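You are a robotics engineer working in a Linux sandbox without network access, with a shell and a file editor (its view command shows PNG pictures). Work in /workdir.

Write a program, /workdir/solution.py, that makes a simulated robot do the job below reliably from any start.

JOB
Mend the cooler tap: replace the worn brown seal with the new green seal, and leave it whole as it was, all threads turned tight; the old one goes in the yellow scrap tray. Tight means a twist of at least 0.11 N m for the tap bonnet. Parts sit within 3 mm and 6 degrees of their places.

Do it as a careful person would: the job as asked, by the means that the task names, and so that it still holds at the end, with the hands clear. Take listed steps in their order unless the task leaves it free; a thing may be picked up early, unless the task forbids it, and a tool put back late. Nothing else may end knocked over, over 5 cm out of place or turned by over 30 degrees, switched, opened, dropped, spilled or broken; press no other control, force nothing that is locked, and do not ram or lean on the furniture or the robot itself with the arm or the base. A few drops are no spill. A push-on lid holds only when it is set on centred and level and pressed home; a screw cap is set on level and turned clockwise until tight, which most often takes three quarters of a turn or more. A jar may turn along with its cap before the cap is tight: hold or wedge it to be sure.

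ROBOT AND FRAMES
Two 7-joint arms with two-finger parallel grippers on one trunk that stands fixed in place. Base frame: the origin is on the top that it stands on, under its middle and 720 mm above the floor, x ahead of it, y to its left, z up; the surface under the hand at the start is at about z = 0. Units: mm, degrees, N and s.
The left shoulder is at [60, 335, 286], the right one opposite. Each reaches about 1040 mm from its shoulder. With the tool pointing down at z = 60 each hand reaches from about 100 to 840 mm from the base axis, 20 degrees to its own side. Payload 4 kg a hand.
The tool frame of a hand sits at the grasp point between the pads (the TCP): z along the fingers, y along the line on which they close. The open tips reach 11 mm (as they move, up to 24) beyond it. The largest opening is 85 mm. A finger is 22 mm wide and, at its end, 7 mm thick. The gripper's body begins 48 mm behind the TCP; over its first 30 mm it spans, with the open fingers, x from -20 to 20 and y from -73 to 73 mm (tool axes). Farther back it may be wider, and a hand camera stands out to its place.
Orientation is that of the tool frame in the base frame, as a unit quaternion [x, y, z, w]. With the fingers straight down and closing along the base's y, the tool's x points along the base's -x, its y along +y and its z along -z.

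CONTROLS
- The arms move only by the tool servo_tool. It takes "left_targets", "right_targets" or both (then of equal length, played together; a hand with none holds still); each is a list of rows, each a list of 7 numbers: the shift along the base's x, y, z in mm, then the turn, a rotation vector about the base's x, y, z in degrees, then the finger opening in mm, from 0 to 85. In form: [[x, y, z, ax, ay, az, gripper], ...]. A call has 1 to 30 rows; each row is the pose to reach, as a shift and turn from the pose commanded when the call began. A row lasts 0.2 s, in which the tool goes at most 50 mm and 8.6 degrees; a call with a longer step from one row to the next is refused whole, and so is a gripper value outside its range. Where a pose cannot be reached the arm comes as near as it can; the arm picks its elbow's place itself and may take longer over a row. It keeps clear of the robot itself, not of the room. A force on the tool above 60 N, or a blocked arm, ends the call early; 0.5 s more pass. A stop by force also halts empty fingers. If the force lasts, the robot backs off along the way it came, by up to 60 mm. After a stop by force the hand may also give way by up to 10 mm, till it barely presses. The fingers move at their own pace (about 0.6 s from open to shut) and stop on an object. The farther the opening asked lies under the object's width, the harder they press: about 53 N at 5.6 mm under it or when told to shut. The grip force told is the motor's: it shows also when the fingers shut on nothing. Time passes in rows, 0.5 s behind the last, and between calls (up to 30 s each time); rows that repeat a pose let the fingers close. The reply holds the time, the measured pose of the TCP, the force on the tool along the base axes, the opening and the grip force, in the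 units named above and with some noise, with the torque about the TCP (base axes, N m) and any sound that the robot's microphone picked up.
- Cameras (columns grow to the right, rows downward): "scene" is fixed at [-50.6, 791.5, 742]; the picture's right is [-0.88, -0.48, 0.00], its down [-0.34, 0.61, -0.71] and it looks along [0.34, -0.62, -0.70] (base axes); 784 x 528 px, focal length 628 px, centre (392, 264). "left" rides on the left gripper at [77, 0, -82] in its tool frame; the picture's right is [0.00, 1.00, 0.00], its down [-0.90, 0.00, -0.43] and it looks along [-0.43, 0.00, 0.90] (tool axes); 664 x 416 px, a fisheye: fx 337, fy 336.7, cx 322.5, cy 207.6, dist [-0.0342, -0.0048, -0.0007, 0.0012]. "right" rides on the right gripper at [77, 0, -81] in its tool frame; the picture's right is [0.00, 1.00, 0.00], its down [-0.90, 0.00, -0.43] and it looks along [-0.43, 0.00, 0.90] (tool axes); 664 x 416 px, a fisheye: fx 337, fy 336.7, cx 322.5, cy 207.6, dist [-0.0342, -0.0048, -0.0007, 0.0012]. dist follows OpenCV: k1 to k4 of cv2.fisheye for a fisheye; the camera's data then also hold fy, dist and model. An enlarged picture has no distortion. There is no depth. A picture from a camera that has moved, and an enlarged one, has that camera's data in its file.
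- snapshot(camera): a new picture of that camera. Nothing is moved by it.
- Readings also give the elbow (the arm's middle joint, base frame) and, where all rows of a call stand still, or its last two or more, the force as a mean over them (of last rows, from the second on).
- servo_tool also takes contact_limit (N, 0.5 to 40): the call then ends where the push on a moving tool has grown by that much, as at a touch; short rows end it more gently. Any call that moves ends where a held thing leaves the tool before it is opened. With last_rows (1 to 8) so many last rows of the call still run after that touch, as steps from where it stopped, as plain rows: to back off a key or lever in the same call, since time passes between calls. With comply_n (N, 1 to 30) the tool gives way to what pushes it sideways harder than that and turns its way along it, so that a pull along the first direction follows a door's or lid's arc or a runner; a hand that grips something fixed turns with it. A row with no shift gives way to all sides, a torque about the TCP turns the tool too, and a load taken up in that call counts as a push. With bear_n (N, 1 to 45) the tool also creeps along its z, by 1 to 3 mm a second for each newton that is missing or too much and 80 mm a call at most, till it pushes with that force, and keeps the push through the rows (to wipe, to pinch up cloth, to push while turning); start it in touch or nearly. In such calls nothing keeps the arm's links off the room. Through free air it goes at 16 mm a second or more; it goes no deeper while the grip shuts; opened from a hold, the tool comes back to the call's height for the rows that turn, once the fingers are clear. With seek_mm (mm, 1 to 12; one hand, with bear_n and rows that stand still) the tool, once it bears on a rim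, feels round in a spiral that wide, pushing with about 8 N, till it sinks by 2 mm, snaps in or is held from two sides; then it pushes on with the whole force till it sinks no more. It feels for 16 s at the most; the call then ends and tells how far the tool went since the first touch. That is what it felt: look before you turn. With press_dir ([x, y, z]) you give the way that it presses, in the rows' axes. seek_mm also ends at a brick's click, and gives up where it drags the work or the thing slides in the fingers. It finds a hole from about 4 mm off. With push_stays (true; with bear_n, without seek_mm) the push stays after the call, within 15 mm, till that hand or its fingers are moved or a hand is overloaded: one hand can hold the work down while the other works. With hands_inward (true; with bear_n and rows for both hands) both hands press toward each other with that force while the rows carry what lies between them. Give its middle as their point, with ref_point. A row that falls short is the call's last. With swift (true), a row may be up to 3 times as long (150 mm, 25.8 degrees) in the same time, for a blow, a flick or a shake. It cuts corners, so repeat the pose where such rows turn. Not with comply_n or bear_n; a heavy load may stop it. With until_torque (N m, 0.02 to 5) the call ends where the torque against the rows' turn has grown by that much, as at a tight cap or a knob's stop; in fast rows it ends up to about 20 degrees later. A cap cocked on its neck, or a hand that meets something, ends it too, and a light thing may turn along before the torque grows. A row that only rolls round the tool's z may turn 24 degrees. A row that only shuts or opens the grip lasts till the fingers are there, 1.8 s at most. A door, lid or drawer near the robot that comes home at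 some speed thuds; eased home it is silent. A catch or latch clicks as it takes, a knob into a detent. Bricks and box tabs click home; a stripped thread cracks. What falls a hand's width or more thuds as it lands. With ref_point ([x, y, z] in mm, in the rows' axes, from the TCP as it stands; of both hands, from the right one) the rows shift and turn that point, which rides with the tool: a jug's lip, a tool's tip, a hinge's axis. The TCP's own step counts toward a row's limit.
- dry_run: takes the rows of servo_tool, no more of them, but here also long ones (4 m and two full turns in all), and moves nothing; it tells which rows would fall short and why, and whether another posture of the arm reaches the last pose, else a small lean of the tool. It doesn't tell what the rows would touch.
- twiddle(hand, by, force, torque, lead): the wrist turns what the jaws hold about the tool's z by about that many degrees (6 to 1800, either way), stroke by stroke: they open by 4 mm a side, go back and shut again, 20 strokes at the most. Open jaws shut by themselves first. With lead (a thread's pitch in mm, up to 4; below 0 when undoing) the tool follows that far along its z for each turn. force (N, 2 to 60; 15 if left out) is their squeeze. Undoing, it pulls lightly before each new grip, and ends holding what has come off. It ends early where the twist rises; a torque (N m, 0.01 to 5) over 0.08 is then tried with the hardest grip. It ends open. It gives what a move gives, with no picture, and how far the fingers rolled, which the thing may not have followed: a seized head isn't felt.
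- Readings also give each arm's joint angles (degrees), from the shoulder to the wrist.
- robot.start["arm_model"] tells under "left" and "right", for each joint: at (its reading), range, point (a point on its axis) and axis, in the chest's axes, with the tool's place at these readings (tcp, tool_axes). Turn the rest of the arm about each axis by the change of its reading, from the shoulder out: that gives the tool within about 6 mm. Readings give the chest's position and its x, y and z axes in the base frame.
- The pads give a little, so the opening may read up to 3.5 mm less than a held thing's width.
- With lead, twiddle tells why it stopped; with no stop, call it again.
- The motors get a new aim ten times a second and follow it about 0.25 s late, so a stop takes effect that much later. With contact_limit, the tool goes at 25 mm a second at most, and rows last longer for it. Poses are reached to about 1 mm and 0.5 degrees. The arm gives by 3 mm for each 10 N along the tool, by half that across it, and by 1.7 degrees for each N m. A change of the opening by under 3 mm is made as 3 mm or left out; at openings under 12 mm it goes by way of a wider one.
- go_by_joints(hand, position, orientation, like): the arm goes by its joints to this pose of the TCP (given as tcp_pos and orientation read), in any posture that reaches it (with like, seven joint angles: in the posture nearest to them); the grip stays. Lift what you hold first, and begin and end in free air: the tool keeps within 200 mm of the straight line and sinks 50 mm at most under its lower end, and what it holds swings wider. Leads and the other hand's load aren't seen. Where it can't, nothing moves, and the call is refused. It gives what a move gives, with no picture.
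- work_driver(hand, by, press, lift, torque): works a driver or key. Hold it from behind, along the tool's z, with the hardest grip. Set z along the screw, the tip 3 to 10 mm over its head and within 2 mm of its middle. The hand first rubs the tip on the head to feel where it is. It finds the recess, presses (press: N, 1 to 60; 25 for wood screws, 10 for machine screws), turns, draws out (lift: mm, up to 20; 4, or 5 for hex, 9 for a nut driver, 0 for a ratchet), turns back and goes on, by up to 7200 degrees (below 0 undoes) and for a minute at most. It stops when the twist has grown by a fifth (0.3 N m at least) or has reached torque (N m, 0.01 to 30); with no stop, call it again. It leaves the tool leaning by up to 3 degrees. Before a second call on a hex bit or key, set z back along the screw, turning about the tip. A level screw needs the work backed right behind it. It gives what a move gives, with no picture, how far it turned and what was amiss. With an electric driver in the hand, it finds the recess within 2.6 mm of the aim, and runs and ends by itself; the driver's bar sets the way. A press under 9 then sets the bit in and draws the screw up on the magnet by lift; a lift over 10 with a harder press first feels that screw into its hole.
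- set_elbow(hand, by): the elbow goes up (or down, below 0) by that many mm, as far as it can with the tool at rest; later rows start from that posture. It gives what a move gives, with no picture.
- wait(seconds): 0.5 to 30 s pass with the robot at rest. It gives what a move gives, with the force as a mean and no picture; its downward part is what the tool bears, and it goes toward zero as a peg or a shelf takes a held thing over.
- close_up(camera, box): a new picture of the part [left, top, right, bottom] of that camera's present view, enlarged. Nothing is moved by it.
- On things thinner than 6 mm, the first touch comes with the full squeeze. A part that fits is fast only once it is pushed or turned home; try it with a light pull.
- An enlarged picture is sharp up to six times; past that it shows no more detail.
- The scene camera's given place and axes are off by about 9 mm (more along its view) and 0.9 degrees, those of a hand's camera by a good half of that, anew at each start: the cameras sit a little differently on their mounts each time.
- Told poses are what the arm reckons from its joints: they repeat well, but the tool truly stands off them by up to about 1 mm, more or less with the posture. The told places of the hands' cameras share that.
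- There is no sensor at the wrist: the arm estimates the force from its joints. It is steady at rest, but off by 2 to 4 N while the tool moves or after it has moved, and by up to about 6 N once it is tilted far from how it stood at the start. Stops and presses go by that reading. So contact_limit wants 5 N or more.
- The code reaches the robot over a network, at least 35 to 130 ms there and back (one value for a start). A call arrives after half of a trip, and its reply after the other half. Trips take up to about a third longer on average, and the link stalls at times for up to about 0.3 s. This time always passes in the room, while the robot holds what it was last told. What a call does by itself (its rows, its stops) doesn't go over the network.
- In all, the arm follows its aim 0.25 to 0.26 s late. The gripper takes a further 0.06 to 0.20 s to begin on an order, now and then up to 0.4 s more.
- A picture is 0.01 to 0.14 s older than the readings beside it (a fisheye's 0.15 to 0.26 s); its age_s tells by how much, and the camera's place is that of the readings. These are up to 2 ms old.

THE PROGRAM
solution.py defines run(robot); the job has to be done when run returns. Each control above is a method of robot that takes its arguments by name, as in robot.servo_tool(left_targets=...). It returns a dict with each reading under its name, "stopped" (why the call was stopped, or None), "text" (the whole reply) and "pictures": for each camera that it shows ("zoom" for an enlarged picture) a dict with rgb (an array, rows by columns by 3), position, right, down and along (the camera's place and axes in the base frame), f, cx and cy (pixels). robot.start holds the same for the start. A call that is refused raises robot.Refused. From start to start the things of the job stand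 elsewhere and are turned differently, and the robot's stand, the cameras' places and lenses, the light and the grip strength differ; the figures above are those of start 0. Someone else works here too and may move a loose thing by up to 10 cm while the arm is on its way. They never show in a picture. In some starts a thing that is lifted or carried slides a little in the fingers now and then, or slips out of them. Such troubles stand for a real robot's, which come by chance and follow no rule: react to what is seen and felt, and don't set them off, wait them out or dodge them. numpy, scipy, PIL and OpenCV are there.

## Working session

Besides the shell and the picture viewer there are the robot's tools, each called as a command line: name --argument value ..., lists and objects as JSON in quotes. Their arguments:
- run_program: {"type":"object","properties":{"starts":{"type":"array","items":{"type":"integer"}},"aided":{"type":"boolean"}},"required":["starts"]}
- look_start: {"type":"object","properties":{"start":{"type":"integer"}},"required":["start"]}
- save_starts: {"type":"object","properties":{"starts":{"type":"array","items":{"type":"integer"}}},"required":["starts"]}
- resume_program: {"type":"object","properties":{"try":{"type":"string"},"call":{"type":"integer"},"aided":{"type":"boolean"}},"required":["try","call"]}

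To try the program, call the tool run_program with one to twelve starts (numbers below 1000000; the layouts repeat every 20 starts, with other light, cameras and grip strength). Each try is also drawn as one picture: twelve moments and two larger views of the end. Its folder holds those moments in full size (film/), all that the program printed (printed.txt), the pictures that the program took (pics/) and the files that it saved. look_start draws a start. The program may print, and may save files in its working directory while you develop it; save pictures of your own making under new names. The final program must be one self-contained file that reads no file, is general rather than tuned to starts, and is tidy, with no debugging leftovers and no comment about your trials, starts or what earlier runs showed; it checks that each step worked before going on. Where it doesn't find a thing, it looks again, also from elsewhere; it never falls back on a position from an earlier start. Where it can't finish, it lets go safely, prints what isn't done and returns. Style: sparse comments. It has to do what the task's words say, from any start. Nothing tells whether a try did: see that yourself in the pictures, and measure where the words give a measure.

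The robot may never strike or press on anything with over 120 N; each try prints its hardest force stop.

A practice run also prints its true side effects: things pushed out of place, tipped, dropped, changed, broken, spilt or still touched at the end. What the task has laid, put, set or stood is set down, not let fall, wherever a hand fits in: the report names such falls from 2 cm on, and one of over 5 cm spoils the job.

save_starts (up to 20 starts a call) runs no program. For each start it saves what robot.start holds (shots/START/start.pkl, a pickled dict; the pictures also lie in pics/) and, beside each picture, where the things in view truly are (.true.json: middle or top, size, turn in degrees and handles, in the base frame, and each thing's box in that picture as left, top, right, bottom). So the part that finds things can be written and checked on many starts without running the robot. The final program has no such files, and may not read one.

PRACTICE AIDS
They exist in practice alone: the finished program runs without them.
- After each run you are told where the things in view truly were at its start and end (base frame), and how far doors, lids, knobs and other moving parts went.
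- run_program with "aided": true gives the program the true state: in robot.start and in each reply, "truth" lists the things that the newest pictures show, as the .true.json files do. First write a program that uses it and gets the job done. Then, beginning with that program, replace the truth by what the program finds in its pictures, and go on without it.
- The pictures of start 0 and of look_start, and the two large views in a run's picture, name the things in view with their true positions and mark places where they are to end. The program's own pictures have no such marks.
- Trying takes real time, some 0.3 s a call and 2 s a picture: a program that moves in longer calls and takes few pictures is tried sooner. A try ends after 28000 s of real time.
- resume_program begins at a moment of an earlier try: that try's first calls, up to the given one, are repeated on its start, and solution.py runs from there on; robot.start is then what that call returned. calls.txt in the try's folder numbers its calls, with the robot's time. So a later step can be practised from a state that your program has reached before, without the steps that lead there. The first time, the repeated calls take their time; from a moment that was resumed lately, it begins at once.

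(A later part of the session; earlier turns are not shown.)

View /workdir/m0.png

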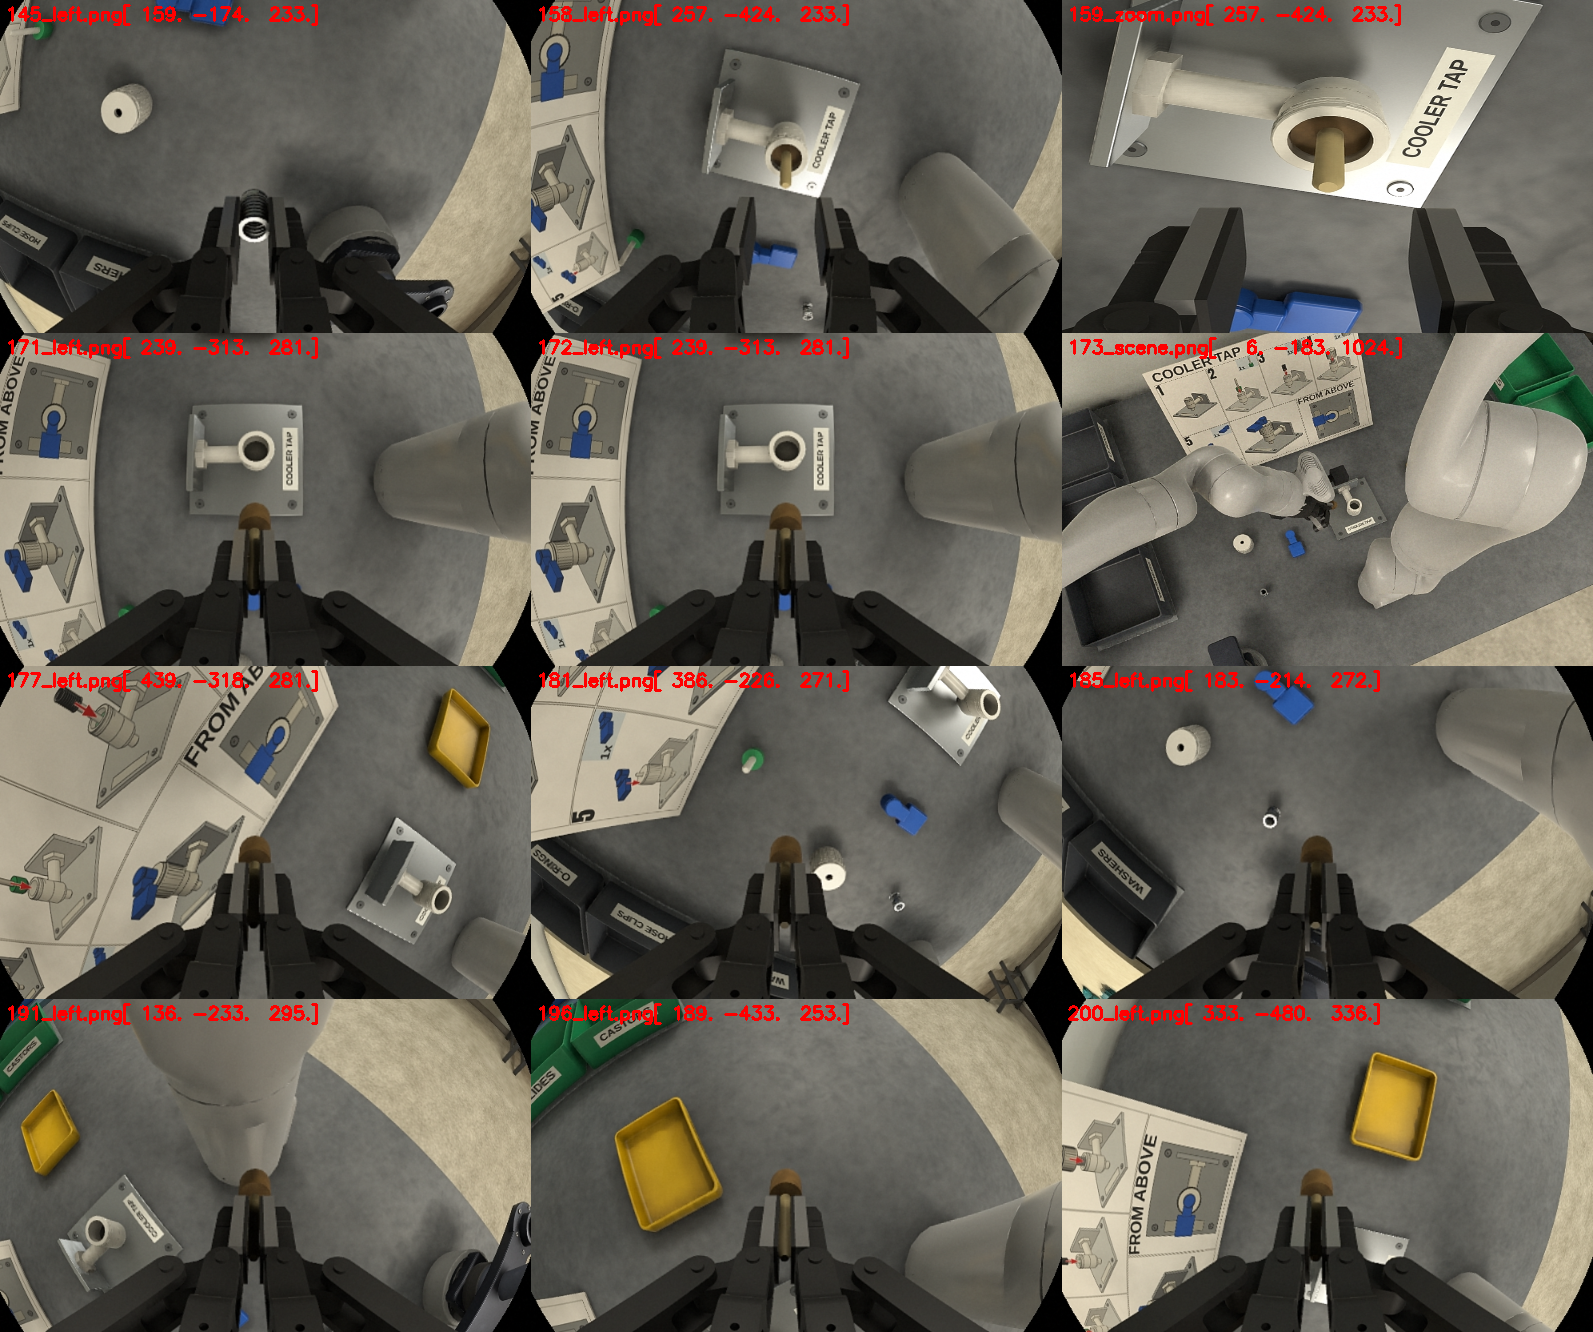

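```bash
cd /workdir && ls && wc -l src/*.py && grep -n "tray" src/*.py
```

```text
__pycache__
build.py
core.py
ed.py
ex
final_027.py
final_033.py
m0.png
m1.png
mont.py
pics
runs
sh.sh
shots
solution.py
src
src_014
src_017
src_018
src_026
src_029
src_030
src_031
src_032
src_033
start0
summ.py
    73 src/10_base.py
   188 src/20_shapes.py
   188 src/30_view.py
   135 src/40_fit.py
   234 src/50_arm.py
   292 src/60_room.py
   806 src/70_job.py
    94 src/dev.py
     1 src/drop.py
    37 src/exp1.py
  2048 total
src/60_room.py:147:        self.stand, self.tray, self.leaflet, self.fences = None, None, [], []
src/60_room.py:166:        bodies = [self.stand, self.tray, *(part.body for part in self.parts)]
src/60_room.py:170:        """What may hide the part from a camera; a tray that is not yet measured is left out."""
src/60_room.py:179:        """The height of the top under the point: the table, the tap's plate or the tray's bottom."""
src/60_room.py:180:        plates = [body for body in (self.stand, self.tray) if body is not None]
src/70_job.py:38:        """Find the tap, the leaflet, the tray and the new seal, and get the better arm ready."""
src/70_job.py:70:        self.room.tray = self.new_seal.body = None
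src/70_job.py:74:        """Note the bare table in the pictures, and roughly where the tray and the new seal stand."""
src/70_job.py:80:        if self.room.tray is None:
src/70_job.py:82:                self.room.tray = Body(ROUGH_TRAY, point)
src/70_job.py:198:        if self.room.tray is not None and apart(place, self.room.tray.p) < 130:
src/70_job.py:199:            self.find_tray()
src/70_job.py:328:    def find_tray(self):
src/70_job.py:329:        """Measure where the tray stands now; gives the picture that shows it."""
src/70_job.py:330:        near = self.room.stand.p if self.room.tray is None else self.room.tray.p
src/70_job.py:331:        for place in itertools.chain([near], self.tray_hints(near)):
src/70_job.py:338:                    self.room.tray = body
src/70_job.py:340:        raise GiveUp("the scrap tray is not to be found")
src/70_job.py:342:    def tray_hints(self, near):
src/70_job.py:541:        beside = [other for other in self.parts if other is not part and other.loose and not self.in_tray(other)
src/70_job.py:659:    def in_tray(self, part):
src/70_job.py:660:        tray = self.room.tray
src/70_job.py:661:        return tray is not None and tray.shape is TRAY and part.loose \
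src/70_job.py:662:            and (np.abs(tray.local(part.centre)[:2]) < [52, 37]).all()
src/70_job.py:674:                self.find_tray()
src/70_job.py:675:                if self.in_tray(part) and (not part.fell or len(part.failed) > 2):
src/70_job.py:677:                if not self.pick(self.arms, part.plain_grips(part.body, TILTS), self.tray_spot()):
src/70_job.py:678:                    if not self.in_tray(part):
src/70_job.py:679:                        self.shift(part, (self.room.stand.p + self.room.tray.p) / 2)
src/70_job.py:684:            self.find_tray()
src/70_job.py:685:            if not self.set_down(self.tray_spot(), check=False):
src/70_job.py:686:                self.put_aside((self.room.stand.p + self.room.tray.p) / 2)
src/70_job.py:689:            part.body = self.track(part, self.find_tray(), 15)
src/70_job.py:690:            if self.in_tray(part):
src/70_job.py:692:        raise GiveUp("the worn seal cannot be brought to the tray")
src/70_job.py:694:    def tray_spot(self):
src/70_job.py:695:        return [(0, self.room.tray.p + 4 * UP)]
src/dev.py:64:    name = NAMES[part.name] if part else {'TRAY': 'yellow scrap tray'}.get(shape, 'tap bonnet')
```

```bash
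cd /workdir && cat src/70_job.py
```

```text
# ---------------------------------------------------------------- the job

PITCH, THREAD = 3.0, 9.0
TIGHT, TWIST_DOUBT = 0.11, 0.15
TILTS = (0, 15, -15, 30, -30, 45, -42, 55)
RIGHTING_TILTS = (0, -20, -28, -36, -44, 20, 46, 54, 62, 70)


class Job:
    def __init__(self, robot):
        self.robot = robot
        self.arms = [Arm(robot, "left"), Arm(robot, "right")]
        self.paddle = Part("paddle", PADDLE, "blue", 87, (20.7, 0, 7), [
            ((0, 0, 10), ALONG_Y, 20), ((20.7, 0, 7), ALONG_X, 61), ((36, 0, 5.5), ALONG_Y, 29),
            ((0, 0, 10), ALONG_Z, 19)])
        self.bonnet = Part("bonnet", BONNET, "cream", 52.3, (0, 0, 17), [
            ((0, 0, 15), ROUND, 38.5), ((0, 0, 17), ROUND, 38.5), ((0, 0, 17), ALONG_Z, 34)])
        self.spring = Part("spring", SPRING, "steel", 58, (0, 0, 12), [
            ((0, 0, 17.5), ROUND, 14.5), ((0, 0, 12), ROUND, 14.5), ((0, 0, 12), ALONG_Z, 23.5)], sure=0.22)
        self.old_seal, self.new_seal = (Part(name, SEAL, colour, 40, (0, 0, 10), [
            ((0, 0, 37.5), ROUND, 6), ((0, 0, 10), ROUND, 20.5), ((0, 0, 37.5), ROUND, 6)])
            for name, colour in (("worn seal", "brown"), ("new seal", "green")))
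        self.parts = [self.paddle, self.bonnet, self.spring, self.old_seal, self.new_seal]
        self.room = Room(self.arms, self.parts)
        self.arm = self.worker = self.held = None
        self.first_views = [arm.view(robot.start["pictures"][arm.name]) for arm in self.arms]
        self.scene_error = np.zeros(3)
        self.tap_yaw = None

    # ------------------------------------------------------------ finding things

    def scene(self):
        view = View(self.robot.snapshot(camera="scene")["pictures"]["scene"])
        view.p = view.p - self.scene_error
        return view

    def survey(self):
        """Find the tap, the leaflet, the tray and the new seal, and get the better arm ready."""
        views = [View(self.robot.start["pictures"]["scene"])]
        for arm in self.arms:
            if not arm.parked:
                arm.rise()
        for _ in range(3):
            views.append(self.scene())
            tap = spot_tap(views) or spot_tap([arm.snapshot() for arm in self.arms])
            if tap is not None:
                self.lay_out(tap, views)
                self.worker = min(self.arms, key=self.unease)
                self.use(self.worker)
                if self.find_tap(views):
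                    return
            self.park_all()
            views = []
        raise GiveUp("the tap is not to be found")

    def unease(self, arm):
        """How ill an arm suits the tap: too near, too far, or standing back by the leaflet."""
        tap = self.room.stand
        distance = apart(arm.base, tap.p)
        return max(distance - 480, 2.2 * (400 - distance)) + max((tap.p - arm.base) @ tap.R[:, 0], 0) / 3

    def lay_out(self, tap, views):
        """Set the tap, whole, into the room, and round it what the scene camera shows."""
        self.set_tap(tap.p, tap.R)
        for part in self.parts[:4]:
            part.on_tap, part.body = True, self.seated(part)
        self.room.leaflet = find_leaflet(views + self.first_views, tap)
        self.room.fence()
        self.room.bare[:] = False
        self.room.tray = self.new_seal.body = None
        self.take_in(views)

    def take_in(self, views):
        """Note the bare table in the pictures, and roughly where the tray and the new seal stand."""
        def places(*looks):
            return [at_height(p, 0) for p in spot_colour(views, *looks) if self.room.on_bench(p)]

        for view in views:
            self.room.note_bare(view)
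        if self.room.tray is None:
            for point in places("yellow", 15, (2500, 20000), (95, 120))[:1]:
                self.room.tray = Body(ROUGH_TRAY, point)
        if self.new_seal.body is None and self.new_seal.last_seen is None:
            for point in places("green", 10, (120, 1200), (30, 50))[:1]:
                self.new_seal.body = Body(SEAL, point, margin=10)

    def use(self, arm):
        """Make this arm the one that works, with the other stood out of its way."""
        if arm is not self.arm:
            self.park_all(but=arm)
            arm.ready()
            self.arm = arm
        if arm.mount is None:
            self.calibrate(arm)

    def park_all(self, but=None):
        if self.arm is not None:
            self.withdraw()
        self.arm = None
        for arm in self.arms:
            if arm is not but and not arm.parked:
                arm.park()

    def withdraw(self):
        arm = self.arm
        if not self.room.travel(arm, arm.rolled(arm.base + READY_OUT * direction(arm.home_bearing) + READY_Z * UP, 0)):
            arm.rise()

    def calibrate(self, arm):
        """Measure how the hand's camera sits on its mount, over bare table."""
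        tried = 0
        for _, spot in self.room.spots(arm):
            out = direction(arm.bearing(spot))
            side = np.cross(UP, out)
            stations = ((40 * side, 200, 0), (-40 * side, 200, 0), (-30 * out, 200, 50), (0 * out, 150, 90),
                        (0 * out, 150, -90), (20 * out, 190, -45))
            poses = [arm.rolled(spot + shift + z * UP, roll) for shift, z, roll in stations]
            if not np.isfinite(self.room.cost(arm, poses, 85)).all():
                continue
            arm.opening, views = 85, []
            for pose in poses:
                if self.room.travel(arm, pose):
                    self.still()
                    views.append(arm.snapshot())
            if len(views) > 3:
                arm.grey = np.median([view.grey for view in views], 0)
                arm.mount = calibrate(views, spot)
            if arm.mount is not None:
                return self.take_in(views)
            tried += 1
            if tried == 3:
                break
        raise GiveUp(f"the {arm.name} hand's camera could not be measured")

    def still(self):
        self.arm.nudge(0)

    def look_over(self, point, heights=(200, 150, 260, 340), suits=None):
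        """A wide picture of the point from a place over it that suits; None if the hand can get to none."""
        arm = self.arm
        for tilt, z in itertools.product((0, 25, -25, 45), heights):
            poses = [Pose(at_height(point, 20), yaw, tilt).backed(z - 20) for yaw in YAWS]
            poses = [pose for pose in poses if suits is None or suits(pose.p + pose.R @ CAMERA)]
            costs = self.room.cost(arm, poses, arm.opening, grip=self.held) + arm.rolling(poses)
            if any(self.room.travel(arm, pose, grip=self.held) for pose in cheapest(poses, costs)[:2]):
                self.still()
                return arm.snapshot()
        return None

    def find_tap(self, views):
        """Measure the tap from close by, and correct all that the scene camera showed by its error there."""
        rough = self.room.stand.p
        for heights in ((210, 250), (300, 340), (170,)):
            wide = self.look_over(rough, heights)
            blobs = [blob for blob in wide.blobs("blue", 97, 300, 4000) if apart(blob, rough) < 90] if wide else []
            for blob in sorted(blobs, key=lambda blob: apart(blob, rough))[:2]:
                head, score = fit_tap(self.arm.close_up(wide, blob, 70), HEAD, blob, 6)
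                if score > SURE:
                    self.scene_error = rough - head.p
                    for view in views:
                        view.p = view.p - self.scene_error
                    self.lay_out(head, views)
                    self.take_in([wide])
                    return True
        return False

    def set_tap(self, p, R):
        self.room.stand = Body(STAND, at_height(p, 0), R)
        for part in self.parts:
            if part.on_tap:
                part.body = Body(part.shape, at_height(p, part.body.p[2]), R)

    def seated(self, part, above=0.0):
        home = part.home or self.room.stand
        return Body(part.shape, at_height(home.p, part.seat + above), home.R)

    def tap_bodies(self, but=None):
        return [self.room.stand] + [part.body for part in self.parts if part.on_tap and part is not but]

    def track(self, part, wide, reach):
        """The part's pose if it still lies about as it did, else None."""
        before, point = part.body, part.centre
        views = [self.arm.close_up(wide, point + 6 * UP, 50 + reach)]
        # In shadow, the bonnet's side is as dark as the table.
        colour = None if part is self.bonnet else part.colour
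        others = self.room.screens(part, self.arm)
        alike = [before.turned(a * UP) for a in range(-20, 21, 10)]
        body, score = fit(views, alike, reach, LEVEL, [UP], others, colour)
        _, rival = fit(views, part.resting(point, self.room.floor(point)), reach, LEVEL, [UP], others, colour)
        return body if score > max(part.sure, 0.8 * rival) else None

    def inspect(self, part, place):
        """The part's pose near the place, from close pictures from three sides; None if it is not there."""
        def suits(eye):
            return all(angle_between(eye - place, view.p - place) > 25 for view in views) \
                and not any(body.hides(place + 10 * UP, eye) for body in others if body.distance(place + 10 * UP) > 0)

        if self.room.tray is not None and apart(place, self.room.tray.p) < 130:
            self.find_tray()
        views, others = [], self.room.screens(part, self.arm)
        for _ in range(3):
            wide = self.look_over(place, (place[2] + 130, place[2] + 190), suits)
            if wide is not None:
                views.append(self.arm.close_up(wide, place + 8 * UP, 70))
        if len(views) < 2:
            return None
        body, score = None, 0.0
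        if place[2] < 40:
            body, score = fit(views, part.resting(place, self.room.floor(place)), 22, LEVEL, [UP], others, part.colour)
        if score < 1.5 * part.sure:
            leaning, better = fit(views, part.leaning(place + 8 * UP), 26, FREE, FREE, others, part.colour)
            if better / 1.2 > score:
                body, score = leaning, better / 1.2
        return body if score > part.sure and -OVERLAP < body.gap(others) < 2 * OVERLAP else None

    def candidates(self, part, wide, middle):
        """Scores and places for the part round the middle of a wide picture; the best are checked in enlarged ones."""
        def judge(view, point):
            body, score = fit([view], part.resting(point, self.room.floor(point)), 20, LEVEL, [], others, part.colour)
            return score, body.world(part.middle)

        cells, others = self.room.cells + 12 * UP, self.room.screens(part, self.arm)
        coloured = wide.sample(wide.mask(part.colour) * (1 - wide.mask("table")), cells) * (apart(cells, middle) < 330)
        coloured[coloured > 0] *= wide.shows(cells[coloured > 0], others)
        heat = blur(coloured, 2) - blur(coloured, 7)
        places = []
        for point in cheapest(cells[heat > 0.06], -heat[heat > 0.06]):
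            if len(places) < 24 and (not places or apart(places, point).min() > 30) and self.room.on_bench(point):
                places.append(point)
        hints = sorted((judge(wide, point) for point in places), key=lambda hint: -hint[0])
        return [judge(self.arm.close_up(wide, point, 60), point) for score, point in hints[:6] if score > 0.06]

    def hiding_places(self, part):
        """Places to inspect for a lost part: after each look round, the likeliest that is left."""
        def promise(hint):
            score, place = hint
            return score * 0.7 ** part.misses(place, 40) - apart(place, near) / 3000

        near, tap, hints = part.last_seen, self.room.stand.p, []
        rings = [near + r * direction(a) for r in (150, 320) for a in (0, 180, 60, 240, 120, 300)]
        for point in [near] + list(filter(self.room.on_bench, rings)):
            wide = self.look_over(point, (220, 280))
            hints += self.candidates(part, wide, point) if wide else []
            if hints:
                _, best = max(hints, key=promise)
                hints = [(score if apart(place, best) > 25 else 0, place) for score, place in hints]
                yield best
            if point is near and apart(near, tap) < 70:
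                yield tap + (part.seat + part.middle[2] + 4) * UP

    def search(self, part):
        """Find a part that is not where it was."""
        tap = self.room.stand.p
        part.lose()
        if part.last_seen is None:
            part.last_seen = tap
        if apart(part.last_seen, tap) < 40 and part.misses(tap, 10) < 2 and self.seen_on_tap(part):
            return
        for arm in sorted(self.arms, key=lambda arm: arm is not self.arm):
            self.use(arm)
            inspected = []
            for place in self.hiding_places(part):
                if all(length(place - other) > 20 for other in inspected):
                    inspected.append(place)
                    part.body = self.inspect(part, place)
                    if part.body is not None:
                        part.on_tap = part.body.upright and apart(part.body.p, tap) < 4
                        return
        raise GiveUp(f"the {part.name} is not to be found")

    def over_tap(self, part):
        """Bring the hand over the tap, turned as it takes this part; gives the gripping pose."""
        self.use(self.worker)
        if self.held is None:
            self.arm.opening = part.opening
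        pose = self.tap_pose(part)
        if not self.room.travel(self.arm, pose.at(HOVER_Z), grip=self.held):
            raise Trouble("no way to the tap")
        self.arm.settle(pose.at(HOVER_Z))
        return pose

    def tap_pose(self, part):
        stand = self.room.stand
        point = stand.p + (part.seat + part.grip) * UP
        if part is not self.paddle and self.tap_yaw is not None:
            return Pose(point, self.tap_yaw)
        yaws = heading(stand.R[:, 0]) + np.array([0, 180]) if part is self.paddle else YAWS
        poses = [Pose(point, yaw) for yaw in yaws]
        poses = cheapest(poses, self.room.access(self.worker, poses, part.opening, self.tap_bodies()))
        if not poses:
            raise GiveUp(f"the hand cannot reach the {part.name} on the tap")
        if part is not self.paddle:
            self.tap_yaw = poses[0].yaw
        return poses[0]

    def tap_picture(self, z=85):
        self.still()
        return self.arm.close_up(self.arm.snapshot(), self.room.stand.p + z * UP, 55)

    def measure_axis(self, shape, z, others=(), spins=()):
        """Correct the tap's place from a close picture of a shape on its axis."""
        stand = self.room.stand
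        body, score = fit([self.tap_picture()], [Body(shape, stand.p + z * UP, stand.R)], 3, spins=spins, others=others)
        if score > SURE:
            self.set_tap(body.p, body.R)
        return score > SURE

    def on_axis(self, part):
        """The part as it sits on the tap's axis now, or None if it is not there."""
< truncated lines 310-465 >
...p = self.arm, self.held
        options = self.placings(arm, grip, spots)
        for _, spot, pose in (self.foresee(grip, options, spots) if check and options else options)[:12]:
            if self.room.travel(arm, pose.hover(), then=[pose], grip=grip):
                break
        else:
            return False
        self.room.taken.append(spot)
        if check and not self.is_bare(spot):
            raise Trouble(f"the place for the {grip.part.name} is not free")
        arm.go(pose.raised(24))
        high = self.lower(pose, 12)
        if high < -11 or high > 12 and not check:
            raise Trouble(f"the {grip.part.name} does not meet the table where it should")
        self.let_go(grip.body(pose))
        arm.go(arm.pose.backed(NEARBY), pose.hover(), step=25)
        self.room.taken.pop()
        return True

    def is_bare(self, spot):
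        self.still()
        view = self.arm.snapshot()
        disc = grid(np.arange(-45, 46, 3), np.arange(-45, 46, 3), [0])[:, :, 0] + spot
        seen = view.shows(disc) & (apart(disc, spot) < 45) & ~self.held.body(self.arm.pose).hides(disc, view.p, -5)
        return (view.sample(view.mask("table"), disc)[seen] < 0.5).sum() < 30

    def put_aside(self, near=None):
        grip, spots = self.held, self.room.spots(self.worker, near=near)
        if not self.set_down(spots):
            grip.tilt = grip.pose.tilt
            if not self.set_down(spots):
                raise GiveUp(f"there is no room to put the {grip.part.name} down")

    def take_off(self, part):
        """Lift a part off the tap."""
        if part is self.bonnet:
            return self.unscrew()
        arm = self.worker
        pose = self.over_tap(part).raised(part.body.p[2] - part.seat)
        if part is self.paddle:
            pose = Pose(pose.p, pose.yaw + wrap(2 * (heading(part.body.R[:, 0]) - pose.yaw)) / 2)
            arm.go(pose.at(HOVER_Z))
        grip = Grip(part, part.body, pose, part.width)
        part.failed.append(pose)
        self.close_on(grip)
        part.failed.pop()
        self.hold(grip, arm.pose)
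        arm.nudge(12, step=3)
        arm.go(arm.pose.at(HOVER_Z), step=15)
        self.check_held()

    def fetch(self, part):
        """Get the part upright into the working hand, shifting or righting it first if need be."""
        for _ in range(7):
            if part.body is None:
                self.search(part)
            if part.on_tap:
                self.take_off(part)
                self.put_aside()
            elif part.body.upright and self.pick([self.worker], part.plain_grips(part.body, [0])):
                return
            else:
                self.shift(part)
                part.lose()
        raise Trouble(f"the {part.name} could not be righted")

    def pick_anyhow(self, part):
        """Take up a part that lies badly, if possible so that it is righted in setting it down."""
        body, spots = part.body, self.room.spots(self.worker, [part.body])
        handy = [(cost, spot) for cost, spot in spots if cost < 2 * AWKWARD]
        return not body.upright and self.pick(self.arms, part.righting_grips(body, RIGHTING_TILTS), handy) \
            or self.pick(self.arms, part.plain_grips(body, TILTS), spots) \
            or self.pick(self.arms, part.tight_grips(body, TILTS), spots)

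    def shift(self, part, near=None):
        """Move a part that lies badly to a free place, or else the loose part that is in the way."""
        beside = [other for other in self.parts if other is not part and other.loose and not self.in_tray(other)
                  and apart(other.centre, part.centre) < 70]
        if not any(self.pick_anyhow(one) for one in [part] + beside):
            part.lose()
            raise Trouble(f"the {part.name} lies where no hand can take it")
        self.put_aside(near)

    def insert(self, part, rest=0.0):
        """Lower the held part onto the tap until it rests so far above its seat."""
        arm, grip = self.arm, self.held
        pose = self.over_tap(part)
        pose = grip.placing(self.room.stand.p + (part.seat + rest) * UP, pose.yaw)
        if part is self.paddle:
            pose = grip.placing(self.seated(part).p, pose.yaw + wrap(heading(self.room.stand.R[:, 0])
                                                                     - heading(grip.body(pose).R[:, 0])))
        entry = 64 if part.shape is SEAL else 101
        above = pose.raised(entry - part.seat - rest + 8)
        arm.go(above.at(max(above.p[2], HOVER_Z)))
        arm.go(above, step=5, contact_limit=10)
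        arm.settle(above)
        high = self.lower(pose, 8)
        if high > 9 or part is self.bonnet:
            arm.play([np.zeros(6)] * 5, bear_n=8, seek_mm=4)
            high = arm.pose.p[2] - pose.p[2]
        if high > 9:
            raise Trouble(f"the {part.name} does not go onto the tap")
        return pose

    def confirm(self, part, within=3.0):
        """Draw the open hand up and see that the part sits in its seat."""
        self.arm.go(self.arm.pose.at(HOVER_Z), step=20)
        part.last_seen = self.room.stand.p
        if not self.seen_on_tap(part) or part.body.p[2] > part.seat + within:
            raise Trouble(f"the {part.name} is not in its seat")

    def strokes(self):
        """The widest range of rolls, up to 240 degrees, that the hand can turn through on the bonnet."""
        arm, rolls = self.arm, np.arange(-130, 131, 10)
        point = self.room.stand.p + 82 * UP
        costs = self.room.cost(arm, [arm.rolled(point, roll) for roll in rolls], 56, self.tap_bodies())
        runs = [(j - i, -costs[i:j + 1].max(), i, j) for i, j in itertools.combinations(range(len(rolls)), 2)
                if 4 <= j - i <= 24 and np.isfinite(costs[i:j + 1]).all()]
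        if not runs:
            raise GiveUp("there is no room to turn the bonnet")
        _, _, i, j = max(runs)
        return float(rolls[i]), float(rolls[j])

    def regrip(self, roll):
        """Open the hand, roll it round the bonnet and grip again."""
        arm, part = self.arm, self.bonnet
        arm.grip(54)
        arm.nudge(0, roll - arm.roll(arm.pose), swing=20)
        arm.go(arm.rolled(at_height(self.room.stand.p, part.body.p[2] + part.grip), roll))
        if abs(arm.grip(0) - part.width) > 3.5:
            raise Trouble("the fingers missed the bonnet")

    def stroke(self, by, **options):
        """Turn the bonnet, following its thread; True if the twist stopped it."""
        arm, part = self.arm, self.bonnet
        before, rise = arm.roll(arm.pose), max(PITCH * by / 360, part.seat - part.body.p[2])
        stopped = arm.nudge(rise, by, **options)
        part.body.p[2] = min(part.body.p[2] + rise * (arm.roll(arm.pose) - before) / by, part.seat + THREAD)
        return stopped

    def twist(self):
        """Turn the gripped bonnet on by small steps and let go; gives the twist that it withstood."""
        def bear(roll):
            self.arm.play([(0, 0, 0, 0, 0, roll)] * 5)
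            return float(self.arm.read("torque")[2])

        rest = held = bear(0)
        for _ in range(7):
            if held - rest < 3 * TIGHT:
                held = bear(-2)
        self.arm.grip(54)
        return held - bear(0)

    # ------------------------------------------------------------ the steps

    def remove(self, part):
        if part.body is None:
            self.search(part)
        if part.on_tap:
            self.over_tap(part)
            if part is self.spring:
                self.measure_axis(RIM, 0, [part.body, self.old_seal.body])
            elif part.home is None:
                if part is self.paddle:
                    self.measure_axis(HEAD, 0, spins=[UP])
                else:
                    self.measure_axis(BONNET, part.seat, [self.old_seal.body])
                part.home = self.room.stand
            self.take_off(part)
            self.put_aside()
        elif part.body.bottom > 2:
            self.shift(part)
            self.search(part)

    def unscrew(self):
        arm, part = self.worker, self.bonnet
        self.over_tap(part)
        first, last = self.strokes()
        pose = arm.rolled(part.body.world(part.grip * UP), first)
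        arm.go(pose.at(HOVER_Z))
        self.close_on(Grip(part, part.body, pose, part.width))
        for _ in range(int(2200 / (last - first))):
            self.stroke(last - first, swing=20)
            if part.body.p[2] > part.seat + THREAD - 2:
                pose = arm.pose
                if not arm.nudge(6, contact_limit=7):
                    self.hold(Grip(part, part.body, pose, part.width), pose)
                    arm.go(arm.pose.at(HOVER_Z), step=15)
                    self.check_held()
                    return
                arm.go(pose)
            self.regrip(first)
        raise Trouble("the bonnet does not come off")

    def in_tray(self, part):
        tray = self.room.tray
        return tray is not None and tray.shape is TRAY and part.loose \
            and (np.abs(tray.local(part.centre)[:2]) < [52, 37]).all()

    def scrap(self):
        part = self.old_seal
        for _ in range(6):
            if part.body is None:
                self.search(part)
            if part.on_tap:
                self.over_tap(part)
                self.measure_axis(RIM, 0, [part.body])
                self.take_off(part)
            else:
                self.find_tray()
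                if self.in_tray(part) and (not part.fell or len(part.failed) > 2):
                    return
                if not self.pick(self.arms, part.plain_grips(part.body, TILTS), self.tray_spot()):
                    if not self.in_tray(part):
                        self.shift(part, (self.room.stand.p + self.room.tray.p) / 2)
                        part.lose()
                        continue
                    if not self.pick_anyhow(part):
                        return
            self.find_tray()
            if not self.set_down(self.tray_spot(), check=False):
                self.put_aside((self.room.stand.p + self.room.tray.p) / 2)
                continue
            part.last_seen = part.centre
            part.body = self.track(part, self.find_tray(), 15)
            if self.in_tray(part):
                return
        raise GiveUp("the worn seal cannot be brought to the tray")

    def tray_spot(self):
        return [(0, self.room.tray.p + 4 * UP)]

    def install(self, part):
        self.fetch(part)
        self.insert(part)
        self.let_go(self.seated(part), True)
        self.confirm(part)

    def screw_on(self):
        arm, part = self.worker, self.bonnet
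        self.fetch(part)
        self.insert(part, THREAD)
        first, last = self.strokes()
        start = arm.roll(arm.pose)
        arm.nudge(0, min(first - start, -30), bear_n=6, until_torque=0.7)
        self.let_go(self.seated(part, THREAD + PITCH * (arm.roll(arm.pose) - start) / 360), True)
        for count in range(int(1500 / (last - first)) + 8):
            self.regrip(last - 4 * (count % 4))
            stopped = self.stroke(first - arm.roll(arm.pose), swing=10, until_torque=0.35)
            if stopped or part.body.p[2] < part.seat + 0.1:
                self.regrip(max(arm.roll(arm.pose), first + 20))
                twist = self.twist()
                if twist > TIGHT + TWIST_DOUBT:
                    self.confirm(part)
                    print(f"the bonnet withstands {twist:.2f} N m")
                    return
        raise Trouble("the bonnet does not get tight")

    def press_paddle(self):
        arm, part = self.worker, self.paddle
        self.fetch(part)
        self.insert(part)
        home = arm.heard("snap")
        for depth, push in ((18, {"contact_limit": 30}), (18, {"contact_limit": 40}), (8, {"bear_n": 45})):
            if not home:
                arm.nudge(-depth, step=1.5, **push)
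                home = arm.heard("snap")
        self.let_go(self.seated(part), True)
        home = home and not arm.heard("pop")
        self.confirm(part, 2.0)
        if abs(wrap(heading(part.body.R[:, 0]) - heading(self.room.stand.R[:, 0]))) > 4:
            raise Trouble("the paddle points the wrong way")
        if not home:
            raise Trouble("the paddle did not click home")

    def recover(self, trouble):
        """Get the hand free and empty after a step that went wrong."""
        arm = self.arm
        if arm is None:
            if self.worker is not None:
                self.use(self.worker)
            return
        if self.held is not None and (isinstance(trouble, Dropped) or not self.holding()):
            self.held.part.last_seen, self.held.part.fell = arm.pose.p, True
            arm.opening, self.held = self.held.opening, None
            arm.call("wait", seconds=2.0)
        if self.held is None:
            arm.grip(max(arm.opening, float(arm.read("grip_width")) + 14) if arm.read("grip_width") < 70 else 85)
        pose = arm.pose
        if pose.p[2] < HOVER_Z - 20:
            with contextlib.suppress(OutOfReach):
                arm.go(pose.backed(NEARBY), pose.hover(), step=15)
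        if isinstance(trouble, OutOfReach):
            arm.unwind()
        if self.held is not None:
            self.put_aside()

    def attempt(self, step):
        trouble = None
        for _ in range(14):
            try:
                if trouble is not None:
                    self.recover(trouble)
                return step()
            except (Trouble, self.robot.Refused) as error:
                trouble = error
                print(f"{error}; trying again")
        raise GiveUp(str(trouble))

    def stop_safely(self):
        try:
            if self.held is not None:
                self.lower(self.arm.pose.at(20), 0)
                self.held = None
            if self.arm is not None:
                self.recover(None)
                self.withdraw()
        except (Trouble, GiveUp, self.robot.Refused) as error:
            print(f"the hand could not be drawn back: {error}")

    def run(self):
        steps = [("find the tap", self.survey),
                 ("pull the paddle", lambda: self.remove(self.paddle)),
                 ("unscrew the bonnet", lambda: self.remove(self.bonnet)),
                 ("take the spring out", lambda: self.remove(self.spring)),
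                 ("scrap the worn seal", self.scrap),
                 ("put the new seal in", lambda: self.install(self.new_seal)),
                 ("put the spring in", lambda: self.install(self.spring)),
                 ("screw the bonnet tight", self.screw_on),
                 ("press the paddle on", self.press_paddle)]
        for done, (name, step) in enumerate(steps):
            try:
                self.attempt(step)
            except GiveUp as reason:
                print(f"Stopped: {reason}. Not done: {', '.join(name for name, _ in steps[done:])}.")
                break
            print(f"done: {name}")
        self.stop_safely()


def run(robot):
    Job(robot).run()
```

```bash
cd /workdir && sed -n 305,470p src/70_job.py
```

```text
            self.set_tap(body.p, body.R)
        return score > SURE

    def on_axis(self, part):
        """The part as it sits on the tap's axis now, or None if it is not there."""
        view, guess = self.tap_picture(), self.seated(part)
        spins = [UP] if part is self.paddle else []
        guesses = [Body(part.shape, guess.p + z * UP, turn(a * UP) @ guess.R)
                   for a in (range(0, 360, 6) if spins else [0]) for z in range(-3, 30, 6)]
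        others = [body for body in self.tap_bodies(part) if body.shape is STAND or body.top > part.seat + 20]
        body, score = fit([view], guesses, 3, [UP, self.arm.R[:, 1]], spins, others)
        if part.shape is SEAL:
            cup = body.world(grid(np.arange(-7, 8), np.arange(-7, 8), [18]).reshape(1, -1, 3))
            if view.sample(view.mask(part.colour), cup).mean() < 0.15:
                return None
        return body if score > SURE and apart(body.p, guess.p) < 4 and body.p[2] > part.seat - 7 else None

    def seen_on_tap(self, part):
        self.over_tap(part)
        part.body = self.on_axis(part)
        part.on_tap = part.body is not None
        return part.on_tap

    def find_tray(self):
        """Measure where the tray stands now; gives the picture that shows it."""
        near = self.room.stand.p if self.room.tray is None else self.room.tray.p
        for place in itertools.chain([near], self.tray_hints(near)):
            wide = self.look_over(place, (190, 250))
            blobs = wide.blobs("yellow", 15, 1500, 25000) if wide else []
            for blob in sorted(blobs, key=lambda blob: apart(blob, place))[:2]:
                guesses = [Body(TRAY, at_height(blob, 0), turn(a * UP)) for a in range(0, 180, 4)]
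                body, score = fit([wide], guesses, 40, spins=[UP])
                if score > 0.7 * SURE and apart(body.p, place) < 70:
                    self.room.tray = body
                    return wide
        raise GiveUp("the scrap tray is not to be found")

    def tray_hints(self, near):
        for look in (self.arm.snapshot, self.scene):
            yield from spot_colour([look()], "yellow", 15, (1500, 25000), (95, 120))
        yield from (near + 220 * direction(a) for a in range(0, 360, 60))

    # ------------------------------------------------------------ handling

    def plans(self, arms, grips, spots=()):
        """Costs, arms and grips that can take a part and then set it on one of the spots, the best first."""
        plans, known = [], {}
        for arm, opening in itertools.product(arms, sorted({grip.opening for grip in grips})):
            alike = [grip for grip in grips if grip.opening == opening]
            part, poses = alike[0].part, [grip.pose for grip in alike]
            reach = self.room.access(arm, poses, opening, [part.body], tight=alike[0].tight)
            for cost, grip in cheapest(list(zip(reach + arm.rolling(poses) / 2, alike)), reach):
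                kind = arm, opening, round(grip.tilt)
                if spots and kind not in known:
                    known[kind] = min((option[0] for option in self.placings(arm, grip, spots)), default=np.inf)
                failures = sum(grip.pose.near(pose, 25, 25) for pose in part.failed)
                cost += grip.cost + known.get(kind, 0) + 60 * (arm is not self.arm) + 60 * failures
                plans.append((cost, arm, grip))
        return cheapest(plans, [plan[0] for plan in plans])

    def placings(self, arm, grip, spots):
        """Costs, spots and poses for setting a gripped part down, the best first."""
        options = [(cost, spot, grip.placing(spot, yaw)) for cost, spot in spots for yaw in YAWS]
        poses = [pose for _, _, pose in options]
        costs = self.room.access(arm, poses, grip.opening, [grip.part.body]) + arm.rolling(poses)
        costs += [cost for cost, _, _ in options]
        return cheapest([(cost, *option[1:]) for cost, option in zip(costs, options)], costs)

    def foresee(self, grip, options, spots):
        """Order the ways to set a part down by how well it can then be taken on toward the tap, too."""
        part, upright = grip.part, grip.body(options[0][2]).upright
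        options, sources = options[:60 if upright else 600], {}
        for index, (_, _, pose) in enumerate(options):
            body = grip.body(pose)
            later = part.plain_grips(body, [0]) if upright else part.righting_grips(body, RIGHTING_TILTS)
            sources.update(dict.fromkeys(later, index))
        onward = np.full(len(options), 1000.0)
        plans = self.plans([self.worker], list(sources)) if upright else self.plans(self.arms, list(sources), spots)
        for cost, _, later in plans:
            onward[sources[later]] = min(onward[sources[later]], cost)
        return cheapest(options, onward + [option[0] for option in options])

    def close_on(self, grip):
        """Go down round the part and grip it."""
        arm, part = self.arm, grip.part
        if arm.go(grip.pose, step=5, contact_limit=10) and length(arm.pose.p - grip.pose.p) > 4:
            part.lose()
            raise Trouble(f"the fingers met something beside the {part.name}")
        width = arm.grip(0)
        if width < 3 or abs(width - grip.width) > (3.5 if part.body.upright and not grip.tight else 9):
            arm.grip(grip.opening)
            part.lose()
            raise Trouble(f"the fingers missed the {part.name}")

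    def hold(self, grip, pose):
        """Note that the fingers have taken the part, at this pose."""
        part = grip.part
        self.held = Grip(part, grip.body(grip.pose), pose, float(self.arm.read("grip_width")),
                         grip.tilt + pose.tilt - grip.pose.tilt, tight=grip.tight)
        part.body, part.on_tap = None, False

    def holding(self):
        return self.arm.read("grip_width") > 2.5

    def check_held(self):
        if not self.holding():
            raise Dropped(f"the {self.held.part.name} is not in the fingers")

    def pick(self, arms, grips, spots=()):
        """Take a part from the table; False if none of the grips will do."""
        for _, arm, grip in self.plans(arms, grips, spots)[:6]:
            self.use(arm)
            arm.opening = grip.opening
            if self.room.travel(arm, grip.pose.hover(), then=[grip.pose.backed(NEARBY), grip.pose]):
                break
        else:
            return False
        part = grip.part
        part.failed.append(grip.pose)
        self.sight(grip, 15)
        if arm.go(grip.pose.hover(), grip.pose.backed(NEARBY), step=5, contact_limit=15):
            raise Trouble(f"the hand met something over the {part.name}")
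        self.sight(grip, 5)
        arm.settle(grip.pose.backed(NEARBY))
        self.close_on(grip)
        self.hold(grip, arm.pose)
        arm.go(grip.pose.raised(10), grip.pose.raised(10).backed(NEARBY), grip.pose.hover(), step=25)
        self.check_held()
        part.failed.pop()
        return True

    def sight(self, grip, reach):
        """Look at the part again and aim the grip anew."""
        part, before = grip.part, grip.part.body
        part.last_seen = part.centre
        self.still()
        part.body = body = self.track(part, self.arm.snapshot(), reach)
        if body is None:
            raise Trouble(f"the {part.name} is not as it was")
        spin, old = part.spin(before, body), grip.pose
        grip.pose = Pose(part.centre + turn(spin * UP) @ (old.p - part.last_seen), old.yaw + spin, old.tilt)
        if not grip.pose.near(old, 2, 3) \
                and self.room.access(self.arm, [grip.pose], grip.opening, [body], tight=grip.tight)[0] == np.inf:
            raise Trouble(f"the {part.name} needs another grip")

    def lower(self, pose, beyond):
        """Go down to the pose, or a little beyond, until a touch; gives how far above it that came."""
        arm = self.arm
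        arm.go(pose.raised(-beyond), step=2.5, contact_limit=7)
        return arm.pose.p[2] - pose.p[2]

    def let_go(self, body, on_tap=False):
        grip = self.held
        self.check_held()
        self.held = None
        grip.part.body, grip.part.on_tap, grip.part.fell = body, on_tap, False
        self.arm.grip(grip.opening)

    def set_down(self, spots, check=True):
        """Rest the held part on one of the spots; False if none can be reached."""
        arm, grip = self.arm, self.held
        options = self.placings(arm, grip, spots)
        for _, spot, pose in (self.foresee(grip, options, spots) if check and options else options)[:12]:
            if self.room.travel(arm, pose.hover(), then=[pose], grip=grip):
                break
        else:
```

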